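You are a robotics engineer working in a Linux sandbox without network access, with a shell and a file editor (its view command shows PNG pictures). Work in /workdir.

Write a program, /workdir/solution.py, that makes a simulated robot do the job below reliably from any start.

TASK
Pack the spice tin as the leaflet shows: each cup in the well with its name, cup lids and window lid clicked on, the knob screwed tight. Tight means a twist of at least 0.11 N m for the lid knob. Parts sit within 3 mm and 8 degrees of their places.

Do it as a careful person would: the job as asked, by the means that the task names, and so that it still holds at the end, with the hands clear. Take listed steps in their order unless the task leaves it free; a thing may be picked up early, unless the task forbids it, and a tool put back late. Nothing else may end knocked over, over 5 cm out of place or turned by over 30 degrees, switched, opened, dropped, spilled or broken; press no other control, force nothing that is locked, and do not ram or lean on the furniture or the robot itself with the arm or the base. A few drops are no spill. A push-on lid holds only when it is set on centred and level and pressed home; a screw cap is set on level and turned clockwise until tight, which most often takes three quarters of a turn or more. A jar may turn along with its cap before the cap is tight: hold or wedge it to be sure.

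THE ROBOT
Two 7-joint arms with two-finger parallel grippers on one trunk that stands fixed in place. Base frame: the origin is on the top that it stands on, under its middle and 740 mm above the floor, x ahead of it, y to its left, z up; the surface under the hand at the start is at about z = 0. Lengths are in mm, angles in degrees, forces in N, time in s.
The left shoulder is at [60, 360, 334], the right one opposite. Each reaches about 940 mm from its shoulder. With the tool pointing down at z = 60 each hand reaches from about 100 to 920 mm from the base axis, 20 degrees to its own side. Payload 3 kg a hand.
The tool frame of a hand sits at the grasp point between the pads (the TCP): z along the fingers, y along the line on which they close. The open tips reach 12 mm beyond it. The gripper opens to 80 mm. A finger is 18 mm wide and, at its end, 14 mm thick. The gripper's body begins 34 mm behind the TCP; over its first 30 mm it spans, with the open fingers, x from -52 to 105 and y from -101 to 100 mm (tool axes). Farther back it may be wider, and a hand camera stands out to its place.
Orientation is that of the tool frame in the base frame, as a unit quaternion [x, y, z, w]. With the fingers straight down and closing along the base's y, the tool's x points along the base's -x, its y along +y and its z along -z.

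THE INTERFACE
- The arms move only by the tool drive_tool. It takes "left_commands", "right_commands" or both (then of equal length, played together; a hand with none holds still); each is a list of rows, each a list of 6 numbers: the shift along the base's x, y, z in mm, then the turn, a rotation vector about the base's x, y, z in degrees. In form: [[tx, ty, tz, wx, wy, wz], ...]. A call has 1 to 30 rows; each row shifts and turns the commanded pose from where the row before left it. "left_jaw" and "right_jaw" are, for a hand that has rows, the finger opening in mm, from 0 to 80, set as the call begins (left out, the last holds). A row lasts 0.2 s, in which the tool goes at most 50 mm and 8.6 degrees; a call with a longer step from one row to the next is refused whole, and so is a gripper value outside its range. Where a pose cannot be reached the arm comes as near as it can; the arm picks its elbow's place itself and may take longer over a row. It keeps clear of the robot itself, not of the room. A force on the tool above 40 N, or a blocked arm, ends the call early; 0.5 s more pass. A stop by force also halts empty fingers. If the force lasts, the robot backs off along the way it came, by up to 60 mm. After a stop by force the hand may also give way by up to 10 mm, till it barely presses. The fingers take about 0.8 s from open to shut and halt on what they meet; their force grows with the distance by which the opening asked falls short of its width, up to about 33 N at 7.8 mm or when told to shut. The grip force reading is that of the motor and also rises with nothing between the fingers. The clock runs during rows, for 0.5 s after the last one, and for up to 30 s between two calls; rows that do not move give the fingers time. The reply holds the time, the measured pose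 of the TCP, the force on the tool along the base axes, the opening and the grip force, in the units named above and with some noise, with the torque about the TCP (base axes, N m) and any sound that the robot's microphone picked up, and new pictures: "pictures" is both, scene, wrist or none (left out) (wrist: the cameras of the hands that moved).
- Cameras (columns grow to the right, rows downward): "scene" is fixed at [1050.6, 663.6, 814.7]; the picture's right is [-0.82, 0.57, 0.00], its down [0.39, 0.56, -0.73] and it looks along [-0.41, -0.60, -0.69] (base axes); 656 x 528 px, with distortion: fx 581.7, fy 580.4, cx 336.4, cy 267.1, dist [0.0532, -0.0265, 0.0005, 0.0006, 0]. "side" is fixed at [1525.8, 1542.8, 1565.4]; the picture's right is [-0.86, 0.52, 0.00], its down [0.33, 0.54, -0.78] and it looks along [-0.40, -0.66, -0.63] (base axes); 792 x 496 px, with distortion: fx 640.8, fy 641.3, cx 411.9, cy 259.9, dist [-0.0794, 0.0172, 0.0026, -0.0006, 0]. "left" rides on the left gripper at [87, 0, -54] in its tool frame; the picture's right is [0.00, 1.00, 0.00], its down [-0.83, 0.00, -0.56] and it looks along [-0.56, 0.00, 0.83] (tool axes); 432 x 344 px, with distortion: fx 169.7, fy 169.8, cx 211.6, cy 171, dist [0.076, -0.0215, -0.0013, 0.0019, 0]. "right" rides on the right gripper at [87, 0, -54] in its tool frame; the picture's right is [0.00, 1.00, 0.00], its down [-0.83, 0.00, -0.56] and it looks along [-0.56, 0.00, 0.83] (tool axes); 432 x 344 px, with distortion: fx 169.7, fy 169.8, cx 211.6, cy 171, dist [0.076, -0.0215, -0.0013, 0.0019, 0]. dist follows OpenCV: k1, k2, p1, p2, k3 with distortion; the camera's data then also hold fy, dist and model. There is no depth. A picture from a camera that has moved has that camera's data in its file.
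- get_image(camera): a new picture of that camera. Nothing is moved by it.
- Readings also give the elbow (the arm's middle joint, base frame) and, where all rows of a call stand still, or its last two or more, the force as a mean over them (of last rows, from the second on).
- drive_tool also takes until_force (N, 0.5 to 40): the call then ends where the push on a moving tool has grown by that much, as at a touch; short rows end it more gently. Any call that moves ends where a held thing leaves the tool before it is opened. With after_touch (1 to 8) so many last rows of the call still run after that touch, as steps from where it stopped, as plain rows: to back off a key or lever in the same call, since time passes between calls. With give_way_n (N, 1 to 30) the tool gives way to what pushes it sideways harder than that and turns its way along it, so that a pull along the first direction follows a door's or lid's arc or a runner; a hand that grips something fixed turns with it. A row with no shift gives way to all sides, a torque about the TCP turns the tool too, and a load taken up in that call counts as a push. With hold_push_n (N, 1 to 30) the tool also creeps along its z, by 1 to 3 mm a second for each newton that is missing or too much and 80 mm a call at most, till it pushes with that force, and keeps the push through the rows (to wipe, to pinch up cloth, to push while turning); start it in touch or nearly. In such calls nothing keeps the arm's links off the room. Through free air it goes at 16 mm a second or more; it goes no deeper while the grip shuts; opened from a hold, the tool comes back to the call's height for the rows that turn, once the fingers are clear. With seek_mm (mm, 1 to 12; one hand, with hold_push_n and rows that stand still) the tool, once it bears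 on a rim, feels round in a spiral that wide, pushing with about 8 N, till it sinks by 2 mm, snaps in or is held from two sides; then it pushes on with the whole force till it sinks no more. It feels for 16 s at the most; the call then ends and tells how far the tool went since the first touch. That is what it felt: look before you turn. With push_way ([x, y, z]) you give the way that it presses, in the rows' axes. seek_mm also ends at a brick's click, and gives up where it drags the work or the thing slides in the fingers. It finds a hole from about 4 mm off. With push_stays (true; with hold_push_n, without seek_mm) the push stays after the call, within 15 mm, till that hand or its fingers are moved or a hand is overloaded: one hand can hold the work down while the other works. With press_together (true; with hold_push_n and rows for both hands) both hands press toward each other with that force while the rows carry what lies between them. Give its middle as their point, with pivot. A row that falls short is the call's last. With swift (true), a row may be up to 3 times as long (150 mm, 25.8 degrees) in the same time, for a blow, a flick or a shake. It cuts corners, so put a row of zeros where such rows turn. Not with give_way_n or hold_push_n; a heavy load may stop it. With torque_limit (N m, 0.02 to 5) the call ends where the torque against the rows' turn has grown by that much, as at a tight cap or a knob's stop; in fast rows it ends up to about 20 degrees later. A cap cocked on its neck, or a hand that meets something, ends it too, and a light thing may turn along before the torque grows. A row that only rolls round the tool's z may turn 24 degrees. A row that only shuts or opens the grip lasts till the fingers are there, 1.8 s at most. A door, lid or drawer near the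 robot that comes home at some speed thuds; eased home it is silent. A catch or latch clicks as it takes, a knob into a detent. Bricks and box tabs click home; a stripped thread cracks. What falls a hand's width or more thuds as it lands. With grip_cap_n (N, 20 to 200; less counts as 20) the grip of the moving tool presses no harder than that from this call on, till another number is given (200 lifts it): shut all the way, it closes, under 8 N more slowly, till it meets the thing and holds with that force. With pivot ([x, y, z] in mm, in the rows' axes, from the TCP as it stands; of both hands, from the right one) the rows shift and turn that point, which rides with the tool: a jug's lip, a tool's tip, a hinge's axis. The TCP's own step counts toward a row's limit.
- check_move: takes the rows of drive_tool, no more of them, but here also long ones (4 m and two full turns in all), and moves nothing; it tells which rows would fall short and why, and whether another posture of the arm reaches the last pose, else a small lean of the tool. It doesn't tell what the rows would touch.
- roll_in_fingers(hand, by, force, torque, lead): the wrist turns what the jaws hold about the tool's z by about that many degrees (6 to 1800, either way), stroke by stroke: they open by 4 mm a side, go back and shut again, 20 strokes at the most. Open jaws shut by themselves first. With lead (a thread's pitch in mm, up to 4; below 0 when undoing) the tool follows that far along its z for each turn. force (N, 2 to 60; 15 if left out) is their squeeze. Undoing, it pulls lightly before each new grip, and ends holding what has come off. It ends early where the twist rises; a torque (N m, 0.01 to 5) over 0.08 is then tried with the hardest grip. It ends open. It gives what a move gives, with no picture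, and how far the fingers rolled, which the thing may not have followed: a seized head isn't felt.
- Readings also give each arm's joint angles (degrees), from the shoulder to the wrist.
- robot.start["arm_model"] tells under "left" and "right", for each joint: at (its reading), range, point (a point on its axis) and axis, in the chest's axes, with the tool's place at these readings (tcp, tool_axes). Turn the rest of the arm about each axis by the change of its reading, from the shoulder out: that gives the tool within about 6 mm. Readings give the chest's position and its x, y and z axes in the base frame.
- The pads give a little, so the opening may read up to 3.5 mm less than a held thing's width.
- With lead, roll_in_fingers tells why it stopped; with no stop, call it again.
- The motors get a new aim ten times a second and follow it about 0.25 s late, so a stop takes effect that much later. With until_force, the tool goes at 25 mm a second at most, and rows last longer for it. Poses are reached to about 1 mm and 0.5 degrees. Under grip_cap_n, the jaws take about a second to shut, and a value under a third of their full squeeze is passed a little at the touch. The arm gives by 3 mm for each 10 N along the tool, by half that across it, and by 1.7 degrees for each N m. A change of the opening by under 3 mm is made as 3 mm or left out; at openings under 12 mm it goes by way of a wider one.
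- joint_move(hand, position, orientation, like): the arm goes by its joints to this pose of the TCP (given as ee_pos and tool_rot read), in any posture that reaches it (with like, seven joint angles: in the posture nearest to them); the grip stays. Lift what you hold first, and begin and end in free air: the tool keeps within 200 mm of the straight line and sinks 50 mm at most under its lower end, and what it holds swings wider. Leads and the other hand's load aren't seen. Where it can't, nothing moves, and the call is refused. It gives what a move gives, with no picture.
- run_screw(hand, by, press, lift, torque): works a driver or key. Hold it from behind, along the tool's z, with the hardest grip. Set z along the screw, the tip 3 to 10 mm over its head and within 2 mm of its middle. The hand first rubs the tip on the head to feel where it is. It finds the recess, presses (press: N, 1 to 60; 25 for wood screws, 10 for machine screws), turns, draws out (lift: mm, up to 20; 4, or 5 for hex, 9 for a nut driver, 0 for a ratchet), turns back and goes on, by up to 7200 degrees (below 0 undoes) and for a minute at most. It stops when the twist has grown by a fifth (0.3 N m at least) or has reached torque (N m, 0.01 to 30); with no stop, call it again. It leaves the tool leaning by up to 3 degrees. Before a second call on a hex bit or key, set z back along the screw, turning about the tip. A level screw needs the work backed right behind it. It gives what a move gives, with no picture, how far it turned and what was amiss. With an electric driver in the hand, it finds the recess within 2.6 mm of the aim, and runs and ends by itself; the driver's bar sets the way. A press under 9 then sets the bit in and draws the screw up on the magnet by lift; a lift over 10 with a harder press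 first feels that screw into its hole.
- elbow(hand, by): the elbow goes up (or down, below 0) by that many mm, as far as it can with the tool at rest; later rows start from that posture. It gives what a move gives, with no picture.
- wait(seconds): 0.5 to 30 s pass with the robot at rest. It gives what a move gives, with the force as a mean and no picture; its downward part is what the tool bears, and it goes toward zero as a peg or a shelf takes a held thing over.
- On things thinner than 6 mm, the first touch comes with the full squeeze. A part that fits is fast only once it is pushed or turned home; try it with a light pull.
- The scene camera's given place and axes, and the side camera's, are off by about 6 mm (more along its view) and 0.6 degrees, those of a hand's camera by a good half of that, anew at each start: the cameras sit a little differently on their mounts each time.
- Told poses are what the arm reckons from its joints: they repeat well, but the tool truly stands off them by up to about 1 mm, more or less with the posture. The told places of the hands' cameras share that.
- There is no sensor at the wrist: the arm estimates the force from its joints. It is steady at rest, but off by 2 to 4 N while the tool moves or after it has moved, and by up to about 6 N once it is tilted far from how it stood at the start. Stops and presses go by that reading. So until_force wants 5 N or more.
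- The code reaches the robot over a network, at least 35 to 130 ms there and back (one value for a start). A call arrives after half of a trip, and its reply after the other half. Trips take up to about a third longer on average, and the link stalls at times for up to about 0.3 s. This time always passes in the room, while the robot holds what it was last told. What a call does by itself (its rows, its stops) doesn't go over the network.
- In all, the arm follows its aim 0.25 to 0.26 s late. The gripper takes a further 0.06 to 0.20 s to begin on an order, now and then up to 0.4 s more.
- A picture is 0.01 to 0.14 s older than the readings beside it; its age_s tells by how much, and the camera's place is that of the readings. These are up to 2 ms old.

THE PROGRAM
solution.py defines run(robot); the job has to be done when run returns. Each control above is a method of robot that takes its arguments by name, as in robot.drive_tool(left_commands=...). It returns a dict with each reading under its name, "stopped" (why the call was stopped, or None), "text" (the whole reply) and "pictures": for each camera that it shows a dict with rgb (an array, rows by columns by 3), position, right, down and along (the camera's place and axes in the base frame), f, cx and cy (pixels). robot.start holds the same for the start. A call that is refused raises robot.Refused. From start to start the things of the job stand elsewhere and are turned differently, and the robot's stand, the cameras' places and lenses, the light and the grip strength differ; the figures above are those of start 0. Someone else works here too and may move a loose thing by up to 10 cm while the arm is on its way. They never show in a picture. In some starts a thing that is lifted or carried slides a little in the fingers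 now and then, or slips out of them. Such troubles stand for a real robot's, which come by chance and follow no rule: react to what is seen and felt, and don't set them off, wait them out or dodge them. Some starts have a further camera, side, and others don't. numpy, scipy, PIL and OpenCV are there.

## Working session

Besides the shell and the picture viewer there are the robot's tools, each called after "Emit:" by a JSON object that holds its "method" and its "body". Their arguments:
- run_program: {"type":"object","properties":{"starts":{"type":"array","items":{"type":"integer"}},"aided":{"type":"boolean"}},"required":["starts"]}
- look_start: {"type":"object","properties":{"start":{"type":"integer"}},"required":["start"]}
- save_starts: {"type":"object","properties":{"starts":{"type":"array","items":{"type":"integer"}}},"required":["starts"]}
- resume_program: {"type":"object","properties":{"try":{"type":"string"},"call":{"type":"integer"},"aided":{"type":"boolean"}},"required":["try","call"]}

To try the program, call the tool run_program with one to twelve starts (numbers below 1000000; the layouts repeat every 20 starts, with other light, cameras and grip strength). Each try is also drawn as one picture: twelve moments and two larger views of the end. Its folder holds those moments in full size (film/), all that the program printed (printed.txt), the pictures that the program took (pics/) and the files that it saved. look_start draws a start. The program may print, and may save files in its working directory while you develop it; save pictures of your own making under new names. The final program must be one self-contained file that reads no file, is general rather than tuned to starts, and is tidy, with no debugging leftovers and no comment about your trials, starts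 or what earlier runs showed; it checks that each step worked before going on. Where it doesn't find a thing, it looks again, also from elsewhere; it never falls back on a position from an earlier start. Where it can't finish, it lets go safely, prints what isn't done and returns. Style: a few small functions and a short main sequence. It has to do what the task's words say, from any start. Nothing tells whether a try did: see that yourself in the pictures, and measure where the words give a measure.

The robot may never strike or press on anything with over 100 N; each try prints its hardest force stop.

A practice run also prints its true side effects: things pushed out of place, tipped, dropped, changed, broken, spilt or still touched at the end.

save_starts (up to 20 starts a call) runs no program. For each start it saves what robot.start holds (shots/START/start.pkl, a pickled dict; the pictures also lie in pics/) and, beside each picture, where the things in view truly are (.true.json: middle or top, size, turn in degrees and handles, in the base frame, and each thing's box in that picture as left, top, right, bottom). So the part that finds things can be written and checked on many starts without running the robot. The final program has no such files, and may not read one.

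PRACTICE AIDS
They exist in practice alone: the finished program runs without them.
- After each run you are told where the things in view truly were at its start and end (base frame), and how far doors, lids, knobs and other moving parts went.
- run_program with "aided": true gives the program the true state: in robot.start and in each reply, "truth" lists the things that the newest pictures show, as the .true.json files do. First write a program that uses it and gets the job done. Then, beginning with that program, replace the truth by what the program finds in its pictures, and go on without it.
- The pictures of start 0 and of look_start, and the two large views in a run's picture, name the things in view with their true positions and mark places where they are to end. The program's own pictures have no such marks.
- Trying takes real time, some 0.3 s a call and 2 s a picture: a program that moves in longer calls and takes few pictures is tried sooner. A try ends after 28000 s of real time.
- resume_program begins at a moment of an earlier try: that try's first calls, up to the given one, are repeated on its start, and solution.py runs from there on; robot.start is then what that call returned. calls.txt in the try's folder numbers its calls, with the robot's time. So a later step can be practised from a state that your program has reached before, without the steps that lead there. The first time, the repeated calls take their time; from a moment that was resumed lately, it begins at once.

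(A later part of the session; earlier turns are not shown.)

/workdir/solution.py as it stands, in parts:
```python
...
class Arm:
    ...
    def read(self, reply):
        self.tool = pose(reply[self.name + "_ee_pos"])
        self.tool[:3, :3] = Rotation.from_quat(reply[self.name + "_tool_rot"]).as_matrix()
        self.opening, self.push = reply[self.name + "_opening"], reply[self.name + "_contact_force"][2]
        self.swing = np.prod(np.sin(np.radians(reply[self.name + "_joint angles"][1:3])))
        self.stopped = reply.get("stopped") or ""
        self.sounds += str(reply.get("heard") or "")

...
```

Emit:
{"method": "run_program", "body": {"starts": [1088,1096,1050,1086,1009,1027,1058,1072,1084,1014,1023,1082]}}

```text
start 1088: the program ran to its end; ended at 1117 s after 606 calls; force stops 0; side effects: none; picture: runs/060_start1088/film.png
truly, at the start (base frame, mm): spice tin middle [515.0, -191.0, 41.0], turned 90.0 degrees; turmeric cup middle [662.0, -454.0, 18.0], turned 8.0 degrees; chilli cup middle [699.0, -550.0, 18.0], turned 123.0 degrees; mint cup middle [726.0, -366.0, 18.0], turned 77.0 degrees; cumin cup middle [670.0, -217.0, 18.0], turned 81.0 degrees; salt cup middle [756.0, -209.0, 18.0], turned 134.0 degrees; mustard cup middle [603.0, -630.0, 18.0], turned -96.0 degrees; rock salt cup middle [714.0, -675.0, 18.0], turned 49.0 degrees; inner lid middle [456.0, -446.0, 10.0], turned -3.0 degrees; spice scoop middle [661.0, -343.0, 7.0], turned 105.0 degrees; spice scoop middle [649.0, -60.0, 7.0], turned 82.0 degrees; cup lid middle [731.0, -100.0, 10.0], turned 91.0 degrees; cup lid middle [714.0, -28.0, 10.0], turned 93.0 degrees; cup lid middle [733.0, 61.0, 10.0], turned -1.0 degrees; cup lid middle [715.0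, 164.0, 10.0], turned -67.0 degrees; cup lid middle [712.0, 249.0, 10.0], turned -28.0 degrees
truly, at the end (base frame, mm): spice tin middle [514.0, -190.0, 41.0], turned 90.0 degrees; turmeric cup middle [515.0, -190.0, 22.0], turned 29.0 degrees; chilli cup middle [514.0, -123.0, 22.0], turned -157.0 degrees; mint cup middle [457.0, -158.0, 22.0], turned -153.0 degrees; cumin cup middle [455.0, -224.0, 22.0], turned -89.0 degrees; salt cup middle [514.0, -257.0, 22.0], turned 13.0 degrees; mustard cup middle [572.0, -224.0, 22.0], turned -127.0 degrees; rock salt cup middle [572.0, -158.0, 22.0], turned 79.0 degrees; inner lid middle [514.0, -191.0, 68.0], turned -90.0 degrees; spice scoop middle [466.0, -192.0, 69.0], turned 90.0 degrees; spice scoop middle [562.0, -191.0, 69.0], turned 90.0 degrees; cup lid middle [515.0, -190.0, 44.0], turned 72.0 degrees; cup lid middle [514.0, -123.0, 44.0], turned 142.0 degrees; cup lid middle [572.0, -224.0, 44.0], turned 20.0 degrees; cup lid middle [455.0, -224.0, 44.0], turned -177.0 degrees; cup lid middle [514.0, -257.0, 44.0], turned -88.0 degrees
Looking round, as the cup has gone astray.
[181 p50 321s] FELL [] tin [ 515.1 -190.5]
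[181 p50 321s] FOUND [ 514.4 -257.4    4.8] tilt 2 0.93
The tin is packed and the knob is tight.
[606 p112 1117s] END 19

start 1096: the program ran to its end; ended at 1310 s after 752 calls; force stops 0; side effects: none; picture: runs/060_start1096/film.png
truly, at the start (base frame, mm): spice tin middle [520.0, -90.0, 41.0], turned 90.0 degrees; turmeric cup middle [741.0, -335.0, 18.0], turned -51.0 degrees; chilli cup middle [596.0, -609.0, 18.0], turned -16.0 degrees; mint cup middle [705.0, -254.0, 18.0], turned 88.0 degrees; cumin cup middle [707.0, -87.0, 18.0], turned 45.0 degrees; salt cup middle [720.0, -179.0, 18.0], turned 105.0 degrees; mustard cup middle [681.0, -428.0, 18.0], turned -49.0 degrees; rock salt cup middle [558.0, -503.0, 18.0], turned 68.0 degrees; inner lid middle [520.0, -335.0, 10.0], turned 90.0 degrees; spice scoop middle [649.0, -250.0, 7.0], turned 93.0 degrees; spice scoop middle [733.0, 362.0, 7.0], turned 114.0 degrees; cup lid middle [702.0, 5.0, 10.0], turned 91.0 degrees; cup lid middle [678.0, 79.0, 10.0], turned 17.0 degrees; cup lid middle [726.0, 154.0, 10.0], turned 89.0 degrees; cup lid middle [689.0, 242.0, 10.0], turned 147.0 degrees; cup lid middle [666.0, 363.0, 10.0], turned 90.0 degrees
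truly, at the end (base frame, mm): spice tin middle [520.0, -91.0, 41.0], turned 90.0 degrees; turmeric cup middle [521.0, -92.0, 22.0], turned -10.0 degrees; chilli cup middle [520.0, -26.0, 22.0], turned 74.0 degrees; mint cup middle [462.0, -57.0, 22.0], turned -152.0 degrees; cumin cup middle [462.0, -124.0, 22.0], turned -113.0 degrees; salt cup middle [520.0, -157.0, 22.0], turned 164.0 degrees; mustard cup middle [577.0, -125.0, 22.0], turned -99.0 degrees; rock salt cup middle [577.0, -56.0, 22.0], turned 88.0 degrees; inner lid middle [520.0, -91.0, 68.0], turned 90.0 degrees; spice scoop middle [568.0, -92.0, 69.0], turned 90.0 degrees; spice scoop middle [472.0, -93.0, 69.0], turned 91.0 degrees; cup lid middle [521.0, -92.0, 44.0], turned 52.0 degrees; cup lid middle [520.0, -26.0, 44.0], turned 122.0 degrees; cup lid middle [462.0, -57.0, 44.0], turned -81.0 degrees; cup lid middle [462.0, -124.0, 44.0], turned 23.0 degrees; cup lid middle [577.0, -125.0, 44.0], turned 79.0 degrees
[148 p39 256s] SLIP cumin [ 701.1 -104.3   85.4] 
Looking round, as the cup has gone astray.
[152 p40 265s] FELL [] tin [519.5 -90.1]
[543 p95 834s] SLIP scoop [ 649.1 -245.6   59.3] 
Looking round, as the scoop has gone astray.
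[546 p96 840s] FELL [] tin [520.  -90.4]
[554 p100 856s] FELL [] tin [520.  -90.4]
[554 p100 856s] TIPPED [ 647.8 -250.     0. ] 4 (array([ 647.8, -249. ,    6.5]), array([0., 0., 1.])) 0.78
Looking round, as the scoop has gone astray.
[616 p113 949s] FELL [] tin [520.5 -90.1]
[616 p113 949s] FOUND [471.3 -86.6  65.8] tilt 5 0.66
[635 p115 1004s] FELL [] tin [520.2 -90.4]
[643 p119 1021s] FELL [] tin [520.2 -90.4]
[643 p119 1021s] TIPPED [ 501.7 -330.     0. ] 4 (array([ 500.7, -329. ,    6.5]), array([0., 0., 1.])) 0.8
The tin is packed and the knob is tight.
[752 p137 1310s] END 19

start 1050: the program ran to its end; ended at 1169 s after 670 calls; force stops 0; side effects: none; picture: runs/060_start1050/film.png
truly, at the start (base frame, mm): spice tin middle [503.0, -88.0, 41.0], turned 86.0 degrees; turmeric cup middle [717.0, -480.0, 18.0], turned -173.0 degrees; chilli cup middle [630.0, -483.0, 18.0], turned 174.0 degrees; mint cup middle [695.0, -270.0, 18.0], turned 79.0 degrees; cumin cup middle [725.0, -75.0, 18.0], turned 90.0 degrees; salt cup middle [723.0, -191.0, 18.0], turned 82.0 degrees; mustard cup middle [648.0, -355.0, 18.0], turned -20.0 degrees; rock salt cup middle [516.0, -561.0, 18.0], turned -76.0 degrees; inner lid middle [479.0, -346.0, 10.0], turned 92.0 degrees; spice scoop middle [658.0, -134.0, 7.0], turned 75.0 degrees; spice scoop middle [657.0, 18.0, 7.0], turned 82.0 degrees; cup lid middle [727.0, 42.0, 10.0], turned 79.0 degrees; cup lid middle [718.0, 134.0, 10.0], turned 111.0 degrees; cup lid middle [693.0, 233.0, 10.0], turned 109.0 degrees; cup lid middle [696.0, 360.0, 10.0], turned -118.0 degrees; cup lid middle [531.0, 411.0, 10.0], turned 113.0 degrees
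truly, at the end (base frame, mm): spice tin middle [504.0, -89.0, 41.0], turned 86.0 degrees; turmeric cup middle [506.0, -89.0, 22.0], turned -157.0 degrees; chilli cup middle [507.0, -23.0, 22.0], turned -89.0 degrees; mint cup middle [448.0, -53.0, 22.0], turned -165.0 degrees; cumin cup middle [445.0, -119.0, 22.0], turned -117.0 degrees; salt cup middle [501.0, -156.0, 22.0], turned 125.0 degrees; mustard cup middle [560.0, -126.0, 22.0], turned -73.0 degrees; rock salt cup middle [565.0, -60.0, 22.0], turned -49.0 degrees; inner lid middle [504.0, -89.0, 68.0], turned 87.0 degrees; spice scoop middle [552.0, -91.0, 69.0], turned 88.0 degrees; spice scoop middle [456.0, -88.0, 69.0], turned 88.0 degrees; cup lid middle [506.0, -89.0, 44.0], turned 145.0 degrees; cup lid middle [507.0, -23.0, 44.0], turned -147.0 degrees; cup lid middle [445.0, -119.0, 44.0], turned -15.0 degrees; cup lid middle [501.0, -156.0, 44.0], turned 168.0 degrees; cup lid middle [565.0, -60.0, 44.0], turned 75.0 degrees
The tin is packed and the knob is tight.
[670 p119 1169s] END 19

start 1086: the program ran to its end; ended at 1125 s after 648 calls; force stops 0; side effects: none; picture: runs/060_start1086/film.png
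truly, at the start (base frame, mm): spice tin middle [506.0, -83.0, 41.0], turned 86.0 degrees; turmeric cup middle [688.0, -380.0, 18.0], turned 64.0 degrees; chilli cup middle [682.0, -596.0, 18.0], turned -18.0 degrees; mint cup middle [732.0, -282.0, 18.0], turned 92.0 degrees; cumin cup middle [703.0, -99.0, 18.0], turned 166.0 degrees; salt cup middle [699.0, -175.0, 18.0], turned 90.0 degrees; mustard cup middle [727.0, -487.0, 18.0], turned -175.0 degrees; rock salt cup middle [462.0, -515.0, 18.0], turned -115.0 degrees; inner lid middle [509.0, -351.0, 10.0], turned 92.0 degrees; spice scoop middle [660.0, -261.0, 7.0], turned 75.0 degrees; spice scoop middle [651.0, 28.0, 7.0], turned 91.0 degrees; cup lid middle [714.0, -8.0, 10.0], turned 119.0 degrees; cup lid middle [725.0, 86.0, 10.0], turned -50.0 degrees; cup lid middle [674.0, 170.0, 10.0], turned 88.0 degrees; cup lid middle [709.0, 252.0, 10.0], turned 80.0 degrees; cup lid middle [573.0, 413.0, 10.0], turned -69.0 degrees
truly, at the end (base frame, mm): spice tin middle [506.0, -85.0, 41.0], turned 86.0 degrees; turmeric cup middle [507.0, -84.0, 22.0], turned 70.0 degrees; chilli cup middle [512.0, -18.0, 22.0], turned 68.0 degrees; mint cup middle [451.0, -48.0, 22.0], turned -143.0 degrees; cumin cup middle [446.0, -113.0, 22.0], turned -31.0 degrees; salt cup middle [501.0, -152.0, 22.0], turned 154.0 degrees; mustard cup middle [562.0, -123.0, 22.0], turned 140.0 degrees; rock salt cup middle [567.0, -56.0, 22.0], turned -89.0 degrees; inner lid middle [507.0, -84.0, 68.0], turned 86.0 degrees; spice scoop middle [460.0, -82.0, 69.0], turned 86.0 degrees; spice scoop middle [555.0, -88.0, 69.0], turned 86.0 degrees; cup lid middle [567.0, -56.0, 44.0], turned 175.0 degrees; cup lid middle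 [507.0, -84.0, 44.0], turned 15.0 degrees; cup lid middle [512.0, -18.0, 44.0], turned -171.0 degrees; cup lid middle [451.0, -48.0, 44.0], turned -154.0 degrees; cup lid middle [562.0, -123.0, 44.0], turned -84.0 degrees
The tin is packed and the knob is tight.
[648 p120 1125s] END 19

start 1009: the program ran to its end; ended at 1168 s after 646 calls; force stops 0; side effects: none; picture: runs/060_start1009/film.png
truly, at the start (base frame, mm): spice tin middle [507.0, -88.0, 41.0], turned 92.0 degrees; turmeric cup middle [538.0, -622.0, 18.0], turned -36.0 degrees; chilli cup middle [368.0, -538.0, 18.0], turned 64.0 degrees; mint cup middle [744.0, -250.0, 18.0], turned -156.0 degrees; cumin cup middle [717.0, -92.0, 18.0], turned -73.0 degrees; salt cup middle [731.0, -173.0, 18.0], turned 88.0 degrees; mustard cup middle [558.0, -509.0, 18.0], turned 22.0 degrees; rock salt cup middle [670.0, -586.0, 18.0], turned -145.0 degrees; inner lid middle [504.0, -331.0, 10.0], turned 98.0 degrees; spice scoop middle [663.0, -274.0, 7.0], turned 93.0 degrees; spice scoop middle [653.0, 22.0, 7.0], turned 98.0 degrees; cup lid middle [732.0, -13.0, 10.0], turned -171.0 degrees; cup lid middle [660.0, 120.0, 10.0], turned 94.0 degrees; cup lid middle [739.0, 181.0, 10.0], turned -164.0 degrees; cup lid middle [656.0, 282.0, 10.0], turned 27.0 degrees; cup lid middle [667.0, 434.0, 10.0], turned -162.0 degrees
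truly, at the end (base frame, mm): spice tin middle [507.0, -90.0, 41.0], turned 92.0 degrees; turmeric cup middle [507.0, -91.0, 22.0], turned -54.0 degrees; chilli cup middle [505.0, -24.0, 22.0], turned 170.0 degrees; mint cup middle [448.0, -58.0, 22.0], turned -18.0 degrees; cumin cup middle [451.0, -126.0, 22.0], turned -3.0 degrees; salt cup middle [510.0, -157.0, 22.0], turned 139.0 degrees; mustard cup middle [566.0, -122.0, 22.0], turned -16.0 degrees; rock salt cup middle [564.0, -55.0, 22.0], turned -113.0 degrees; inner lid middle [507.0, -90.0, 68.0], turned 92.0 degrees; spice scoop middle [460.0, -92.0, 69.0], turned 92.0 degrees; spice scoop middle [555.0, -88.0, 69.0], turned 92.0 degrees; cup lid middle [507.0, -91.0, 44.0], turned 111.0 degrees; cup lid middle [451.0, -126.0, 44.0], turned -15.0 degrees; cup lid middle [510.0, -157.0, 44.0], turned 149.0 degrees; cup lid middle [505.0, -24.0, 44.0], turned -28.0 degrees; cup lid middle [566.0, -122.0, 44.0], turned -170.0 degrees
[632 p115 1027s] AGAIN knob
The tin is packed and the knob is tight.
[646 p116 1168s] END 19

start 1027: the program ran to its end; ended at 1102 s after 624 calls; force stops 0; side effects: none; picture: runs/060_start1027/film.png
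truly, at the start (base frame, mm): spice tin middle [500.0, -81.0, 41.0], turned 93.0 degrees; turmeric cup middle [721.0, -406.0, 18.0], turned 6.0 degrees; chilli cup middle [396.0, -501.0, 18.0], turned 175.0 degrees; mint cup middle [692.0, -528.0, 18.0], turned -7.0 degrees; cumin cup middle [663.0, -53.0, 18.0], turned 58.0 degrees; salt cup middle [664.0, -154.0, 18.0], turned -101.0 degrees; mustard cup middle [538.0, -483.0, 18.0], turned 149.0 degrees; rock salt cup middle [620.0, -612.0, 18.0], turned -75.0 degrees; inner lid middle [510.0, -317.0, 10.0], turned 93.0 degrees; spice scoop middle [736.0, -52.0, 7.0], turned 106.0 degrees; spice scoop middle [652.0, 52.0, 7.0], turned 89.0 degrees; cup lid middle [737.0, 239.0, 10.0], turned 19.0 degrees; cup lid middle [709.0, 49.0, 10.0], turned 170.0 degrees; cup lid middle [712.0, 130.0, 10.0], turned 174.0 degrees; cup lid middle [427.0, 322.0, 10.0], turned 106.0 degrees; cup lid middle [523.0, 405.0, 10.0], turned -53.0 degrees
truly, at the end (base frame, mm): spice tin middle [500.0, -82.0, 41.0], turned 93.0 degrees; turmeric cup middle [501.0, -83.0, 22.0], turned -31.0 degrees; chilli cup middle [497.0, -17.0, 22.0], turned -98.0 degrees; mint cup middle [440.0, -52.0, 22.0], turned 140.0 degrees; cumin cup middle [444.0, -119.0, 22.0], turned 41.0 degrees; salt cup middle [503.0, -149.0, 22.0], turned -141.0 degrees; mustard cup middle [560.0, -113.0, 22.0], turned 110.0 degrees; rock salt cup middle [556.0, -46.0, 22.0], turned -43.0 degrees; inner lid middle [500.0, -82.0, 68.0], turned 93.0 degrees; spice scoop middle [453.0, -85.0, 69.0], turned 93.0 degrees; spice scoop middle [549.0, -80.0, 69.0], turned 94.0 degrees; cup lid middle [440.0, -52.0, 44.0], turned -158.0 degrees; cup lid middle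 [501.0, -83.0, 44.0], turned -178.0 degrees; cup lid middle [497.0, -17.0, 44.0], turned 122.0 degrees; cup lid middle [444.0, -119.0, 44.0], turned -12.0 degrees; cup lid middle [560.0, -113.0, 44.0], turned -60.0 degrees
The tin is packed and the knob is tight.
[624 p113 1102s] END 19

start 1058: the program ran to its end; ended at 1189 s after 651 calls; force stops 0; side effects: none; picture: runs/060_start1058/film.png
truly, at the start (base frame, mm): spice tin middle [513.0, -97.0, 41.0], turned 93.0 degrees; turmeric cup middle [697.0, -346.0, 18.0], turned 49.0 degrees; chilli cup middle [677.0, -534.0, 18.0], turned 73.0 degrees; mint cup middle [722.0, -254.0, 18.0], turned 43.0 degrees; cumin cup middle [673.0, -99.0, 18.0], turned 100.0 degrees; salt cup middle [710.0, -175.0, 18.0], turned 90.0 degrees; mustard cup middle [585.0, -547.0, 18.0], turned -150.0 degrees; rock salt cup middle [412.0, -551.0, 18.0], turned 52.0 degrees; inner lid middle [513.0, -335.0, 10.0], turned 89.0 degrees; spice scoop middle [648.0, -191.0, 7.0], turned 95.0 degrees; spice scoop middle [657.0, 145.0, 7.0], turned 95.0 degrees; cup lid middle [739.0, 8.0, 10.0], turned -157.0 degrees; cup lid middle [720.0, 111.0, 10.0], turned 92.0 degrees; cup lid middle [672.0, 241.0, 10.0], turned -176.0 degrees; cup lid middle [705.0, 331.0, 10.0], turned -73.0 degrees; cup lid middle [588.0, 480.0, 10.0], turned -16.0 degrees
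truly, at the end (base frame, mm): spice tin middle [513.0, -98.0, 41.0], turned 93.0 degrees; turmeric cup middle [514.0, -99.0, 22.0], turned -1.0 degrees; chilli cup middle [510.0, -33.0, 22.0], turned 156.0 degrees; mint cup middle [454.0, -68.0, 22.0], turned 145.0 degrees; cumin cup middle [457.0, -135.0, 22.0], turned -77.0 degrees; salt cup middle [517.0, -165.0, 22.0], turned 162.0 degrees; mustard cup middle [572.0, -128.0, 22.0], turned -177.0 degrees; rock salt cup middle [570.0, -62.0, 22.0], turned 95.0 degrees; inner lid middle [513.0, -99.0, 68.0], turned 94.0 degrees; spice scoop middle [561.0, -95.0, 69.0], turned 94.0 degrees; spice scoop middle [467.0, -102.0, 69.0], turned 94.0 degrees; cup lid middle [517.0, -165.0, 44.0], turned 90.0 degrees; cup lid middle [514.0, -99.0, 44.0], turned 104.0 degrees; cup lid middle [454.0, -68.0, 44.0], turned 7.0 degrees; cup lid middle [572.0, -128.0, 44.0], turned -81.0 degrees; cup lid middle [570.0, -62.0, 44.0], turned -53.0 degrees
The tin is packed and the knob is tight.
[651 p115 1189s] END 19

start 1072: the program ran to its end; ended at 1230 s after 668 calls; force stops 0; side effects: none; picture: runs/060_start1072/film.png
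truly, at the start (base frame, mm): spice tin middle [501.0, -97.0, 41.0], turned -179.0 degrees; turmeric cup middle [704.0, -343.0, 18.0], turned 87.0 degrees; chilli cup middle [665.0, -518.0, 18.0], turned 45.0 degrees; mint cup middle [694.0, -272.0, 18.0], turned 1.0 degrees; cumin cup middle [714.0, -89.0, 18.0], turned -35.0 degrees; salt cup middle [718.0, -198.0, 18.0], turned -104.0 degrees; mustard cup middle [729.0, -424.0, 18.0], turned 174.0 degrees; rock salt cup middle [286.0, -434.0, 18.0], turned -89.0 degrees; inner lid middle [520.0, -335.0, 10.0], turned 90.0 degrees; spice scoop middle [644.0, -217.0, 7.0], turned 90.0 degrees; spice scoop middle [650.0, -51.0, 7.0], turned 89.0 degrees; cup lid middle [711.0, 5.0, 10.0], turned 86.0 degrees; cup lid middle [721.0, 78.0, 10.0], turned 95.0 degrees; cup lid middle [712.0, 157.0, 10.0], turned 83.0 degrees; cup lid middle [695.0, 251.0, 10.0], turned -153.0 degrees; cup lid middle [673.0, 363.0, 10.0], turned 31.0 degrees
truly, at the end (base frame, mm): spice tin middle [501.0, -97.0, 41.0], turned -179.0 degrees; turmeric cup middle [502.0, -96.0, 22.0], turned 30.0 degrees; chilli cup middle [435.0, -99.0, 22.0], turned -145.0 degrees; mint cup middle [468.0, -155.0, 22.0], turned 30.0 degrees; cumin cup middle [534.0, -154.0, 22.0], turned -133.0 degrees; salt cup middle [567.0, -96.0, 22.0], turned -133.0 degrees; mustard cup middle [534.0, -40.0, 22.0], turned -145.0 degrees; rock salt cup middle [466.0, -40.0, 22.0], turned 62.0 degrees; inner lid middle [501.0, -96.0, 68.0], turned -179.0 degrees; spice scoop middle [502.0, -144.0, 69.0], turned -179.0 degrees; spice scoop middle [501.0, -48.0, 69.0], turned -180.0 degrees; cup lid middle [502.0, -96.0, 44.0], turned 37.0 degrees; cup lid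 middle [435.0, -99.0, 44.0], turned -44.0 degrees; cup lid middle [468.0, -155.0, 44.0], turned 2.0 degrees; cup lid middle [534.0, -154.0, 44.0], turned 178.0 degrees; cup lid middle [534.0, -40.0, 44.0], turned 110.0 degrees
The tin is packed and the knob is tight.
[668 p115 1230s] END 19

start 1084: the program ran to its end; ended at 1249 s after 685 calls; force stops 0; side effects: none; picture: runs/060_start1084/film.png
truly, at the start (base frame, mm): spice tin middle [487.0, -85.0, 41.0], turned 88.0 degrees; turmeric cup middle [665.0, -601.0, 18.0], turned 41.0 degrees; chilli cup middle [446.0, -523.0, 18.0], turned 15.0 degrees; mint cup middle [713.0, -231.0, 18.0], turned -178.0 degrees; cumin cup middle [674.0, -344.0, 18.0], turned 14.0 degrees; salt cup middle [709.0, -88.0, 18.0], turned -138.0 degrees; mustard cup middle [674.0, -460.0, 18.0], turned -13.0 degrees; rock salt cup middle [552.0, -525.0, 18.0], turned 33.0 degrees; inner lid middle [520.0, -335.0, 10.0], turned 90.0 degrees; spice scoop middle [651.0, -222.0, 7.0], turned 94.0 degrees; spice scoop middle [649.0, 20.0, 7.0], turned 97.0 degrees; cup lid middle [728.0, 12.0, 10.0], turned 106.0 degrees; cup lid middle [589.0, 412.0, 10.0], turned -68.0 degrees; cup lid middle [683.0, 185.0, 10.0], turned 74.0 degrees; cup lid middle [627.0, 326.0, 10.0], turned -12.0 degrees; cup lid middle [693.0, 424.0, 10.0], turned 107.0 degrees
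truly, at the end (base frame, mm): spice tin middle [487.0, -86.0, 41.0], turned 88.0 degrees; turmeric cup middle [488.0, -86.0, 22.0], turned 67.0 degrees; chilli cup middle [489.0, -19.0, 22.0], turned 103.0 degrees; mint cup middle [429.0, -51.0, 22.0], turned -60.0 degrees; cumin cup middle [427.0, -117.0, 22.0], turned -159.0 degrees; salt cup middle [485.0, -153.0, 22.0], turned -92.0 degrees; mustard cup middle [542.0, -123.0, 22.0], turned -55.0 degrees; rock salt cup middle [545.0, -54.0, 22.0], turned 60.0 degrees; inner lid middle [487.0, -87.0, 68.0], turned 88.0 degrees; spice scoop middle [439.0, -85.0, 69.0], turned 87.0 degrees; spice scoop middle [535.0, -87.0, 69.0], turned 88.0 degrees; cup lid middle [545.0, -54.0, 44.0], turned -178.0 degrees; cup lid middle [429.0, -51.0, 44.0], turned 89.0 degrees; cup lid middle [427.0, -117.0, 44.0], turned -38.0 degrees; cup lid middle [489.0, -19.0, 44.0], turned 71.0 degrees; cup lid middle [485.0, -153.0, 44.0], turned 35.0 degrees
The tin is packed and the knob is tight.
[685 p128 1249s] END 19

start 1014: the program ran to its end; ended at 1180 s after 644 calls; force stops 0; side effects: none; picture: runs/060_start1014/film.png
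truly, at the start (base frame, mm): spice tin middle [491.0, 3.0, 41.0], turned 87.0 degrees; turmeric cup middle [680.0, -237.0, 18.0], turned 64.0 degrees; chilli cup middle [562.0, -474.0, 18.0], turned -172.0 degrees; mint cup middle [710.0, -160.0, 18.0], turned 90.0 degrees; cumin cup middle [714.0, 6.0, 18.0], turned 107.0 degrees; salt cup middle [702.0, -79.0, 18.0], turned -7.0 degrees; mustard cup middle [714.0, -388.0, 18.0], turned -154.0 degrees; rock salt cup middle [408.0, -400.0, 18.0], turned -90.0 degrees; inner lid middle [520.0, -235.0, 10.0], turned 90.0 degrees; spice scoop middle [644.0, -117.0, 7.0], turned 90.0 degrees; spice scoop middle [652.0, 283.0, 7.0], turned -70.0 degrees; cup lid middle [706.0, 93.0, 10.0], turned 78.0 degrees; cup lid middle [699.0, 195.0, 10.0], turned -90.0 degrees; cup lid middle [574.0, 490.0, 10.0], turned 161.0 degrees; cup lid middle [711.0, 416.0, 10.0], turned 41.0 degrees; cup lid middle [429.0, 539.0, 10.0], turned -54.0 degrees
truly, at the end (base frame, mm): spice tin middle [492.0, 2.0, 41.0], turned 87.0 degrees; turmeric cup middle [493.0, 2.0, 22.0], turned 61.0 degrees; chilli cup middle [495.0, 68.0, 22.0], turned -96.0 degrees; mint cup middle [435.0, 37.0, 22.0], turned -173.0 degrees; cumin cup middle [432.0, -28.0, 22.0], turned -97.0 degrees; salt cup middle [487.0, -64.0, 22.0], turned 39.0 degrees; mustard cup middle [546.0, -35.0, 22.0], turned 153.0 degrees; rock salt cup middle [550.0, 32.0, 22.0], turned -83.0 degrees; inner lid middle [492.0, 2.0, 68.0], turned 86.0 degrees; spice scoop middle [540.0, -1.0, 69.0], turned 86.0 degrees; spice scoop middle [443.0, 4.0, 69.0], turned 86.0 degrees; cup lid middle [493.0, 2.0, 44.0], turned 144.0 degrees; cup lid middle [495.0, 68.0, 44.0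], turned 1.0 degrees; cup lid middle [546.0, -35.0, 44.0], turned 137.0 degrees; cup lid middle [487.0, -64.0, 44.0], turned -32.0 degrees; cup lid middle [550.0, 32.0, 44.0], turned -27.0 degrees
The tin is packed and the knob is tight.
[644 p115 1180s] END 19

start 1023: the program ran to its end; ended at 1237 s after 690 calls; force stops 0; side effects: none; picture: runs/060_start1023/film.png
truly, at the start (base frame, mm): spice tin middle [491.0, -41.0, 41.0], turned -1.0 degrees; turmeric cup middle [565.0, -445.0, 18.0], turned -22.0 degrees; chilli cup middle [663.0, -455.0, 18.0], turned 61.0 degrees; mint cup middle [672.0, -367.0, 18.0], turned -159.0 degrees; cumin cup middle [714.0, -279.0, 18.0], turned 37.0 degrees; salt cup middle [710.0, -191.0, 18.0], turned 112.0 degrees; mustard cup middle [416.0, -546.0, 18.0], turned 57.0 degrees; rock salt cup middle [549.0, -561.0, 18.0], turned -167.0 degrees; inner lid middle [520.0, -285.0, 10.0], turned 90.0 degrees; spice scoop middle [744.0, -76.0, 7.0], turned 93.0 degrees; spice scoop middle [762.0, 96.0, 7.0], turned 96.0 degrees; cup lid middle [648.0, -37.0, 10.0], turned 94.0 degrees; cup lid middle [695.0, 104.0, 10.0], turned 99.0 degrees; cup lid middle [731.0, 230.0, 10.0], turned 60.0 degrees; cup lid middle [715.0, 451.0, 10.0], turned -80.0 degrees; cup lid middle [635.0, 416.0, 10.0], turned -91.0 degrees
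truly, at the end (base frame, mm): spice tin middle [492.0, -42.0, 41.0], turned -1.0 degrees; turmeric cup middle [492.0, -43.0, 22.0], turned -33.0 degrees; chilli cup middle [559.0, -43.0, 22.0], turned 30.0 degrees; mint cup middle [526.0, 16.0, 22.0], turned -115.0 degrees; cumin cup middle [459.0, 16.0, 22.0], turned 154.0 degrees; salt cup middle [426.0, -41.0, 22.0], turned -109.0 degrees; mustard cup middle [457.0, -99.0, 22.0], turned 96.0 degrees; rock salt cup middle [525.0, -100.0, 22.0], turned 132.0 degrees; inner lid middle [494.0, -43.0, 68.0], turned 179.0 degrees; spice scoop middle [493.0, -90.0, 69.0], turned -1.0 degrees; spice scoop middle [494.0, 6.0, 69.0], turned -1.0 degrees; cup lid middle [492.0, -43.0, 44.0], turned 42.0 degrees; cup lid middle [457.0, -99.0, 44.0], turned 16.0 degrees; cup lid middle [525.0, -100.0, 44.0], turned 29.0 degrees; cup lid middle [426.0, -41.0, 44.0], turned 108.0 degrees; cup lid middle [526.0, 16.0, 44.0], turned -22.0 degrees
[209 p53 363s] SLIP mustard [ 670.2 -247.5  135. ] 
Looking round, as the cup has gone astray.
[211 p54 366s] FELL [] tin [491.  -41.2]
[510 p94 825s] SLIP inner lid [ 519.8 -285.7   81.5] snap
Looking round, as the inner lid has gone astray.
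[513 p95 828s] FELL [] tin [491.1 -41.9]
[566 p108 920s] AGAIN first scoop
The tin is packed and the knob is tight.
[690 p129 1237s] END 19

start 1082: the program ran to its end; ended at 1187 s after 673 calls; force stops 0; side effects: none; picture: runs/060_start1082/film.png
truly, at the start (base frame, mm): spice tin middle [504.0, -92.0, 41.0], turned 86.0 degrees; turmeric cup middle [722.0, -387.0, 18.0], turned -114.0 degrees; chilli cup middle [702.0, -559.0, 18.0], turned 45.0 degrees; mint cup middle [715.0, -278.0, 18.0], turned 88.0 degrees; cumin cup middle [667.0, -68.0, 18.0], turned 82.0 degrees; salt cup middle [711.0, -185.0, 18.0], turned -141.0 degrees; mustard cup middle [505.0, -541.0, 18.0], turned 84.0 degrees; rock salt cup middle [298.0, -459.0, 18.0], turned 65.0 degrees; inner lid middle [517.0, -336.0, 10.0], turned 91.0 degrees; spice scoop middle [644.0, -217.0, 7.0], turned 90.0 degrees; spice scoop middle [649.0, 48.0, 7.0], turned 93.0 degrees; cup lid middle [720.0, 55.0, 10.0], turned 150.0 degrees; cup lid middle [677.0, 301.0, 10.0], turned 140.0 degrees; cup lid middle [696.0, 141.0, 10.0], turned 95.0 degrees; cup lid middle [621.0, 408.0, 10.0], turned -9.0 degrees; cup lid middle [726.0, 419.0, 10.0], turned 149.0 degrees
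truly, at the end (base frame, mm): spice tin middle [503.0, -93.0, 41.0], turned 85.0 degrees; turmeric cup middle [502.0, -92.0, 22.0], turned -109.0 degrees; chilli cup middle [508.0, -26.0, 22.0], turned 131.0 degrees; mint cup middle [447.0, -56.0, 22.0], turned -157.0 degrees; cumin cup middle [442.0, -121.0, 22.0], turned -115.0 degrees; salt cup middle [497.0, -159.0, 22.0], turned -100.0 degrees; mustard cup middle [557.0, -131.0, 22.0], turned 46.0 degrees; rock salt cup middle [563.0, -65.0, 22.0], turned 60.0 degrees; inner lid middle [503.0, -92.0, 68.0], turned 86.0 degrees; spice scoop middle [549.0, -95.0, 69.0], turned 86.0 degrees; spice scoop middle [455.0, -89.0, 69.0], turned 85.0 degrees; cup lid middle [502.0, -92.0, 44.0], turned -146.0 degrees; cup lid middle [497.0, -159.0, 44.0], turned 75.0 degrees; cup lid middle [508.0, -26.0, 44.0], turned -164.0 degrees; cup lid middle [442.0, -121.0, 44.0], turned -155.0 degrees; cup lid middle [563.0, -65.0, 44.0], turned -165.0 degrees
[523 p95 831s] SLIP scoop [ 680.6 -113.9   61.3] 
Looking round, as the scoop has gone astray.
[526 p96 836s] FELL [] tin [503.7 -92.4]
[534 p100 853s] FELL [] tin [503.7 -92.4]
[534 p100 853s] TIPPED [ 677.9 -115.     0. ] 4 (array([ 678.9, -115. ,    6.5]), array([0., 0., 1.])) 0.77
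The tin is packed and the knob is tight.
[673 p123 1187s] END 19
```

```bash
cd /workdir && cp -r src dev/src_ctx10_end && ./build.sh final; grep -n "trace\|DBG\|report(\|_LAST" solution.py; awk 'length>120' solution.py; cp solution.py dev/final_v3.py; wc -l solution.py; python3 -c "import ast;ast.parse(open('solution.py').read())"; cat build.sh
```

```text
1817 solution.py
1817 solution.py
#!/bin/sh
# dev build: ./build.sh ; final build: ./build.sh final
cd /workdir
if [ "$1" = final ]; then cat src/*.py | grep -v '#DBG' > solution.py; else cat src/*.py dev/wrap.py > solution.py; fi
python3 -m py_compile solution.py && wc -l solution.py
```

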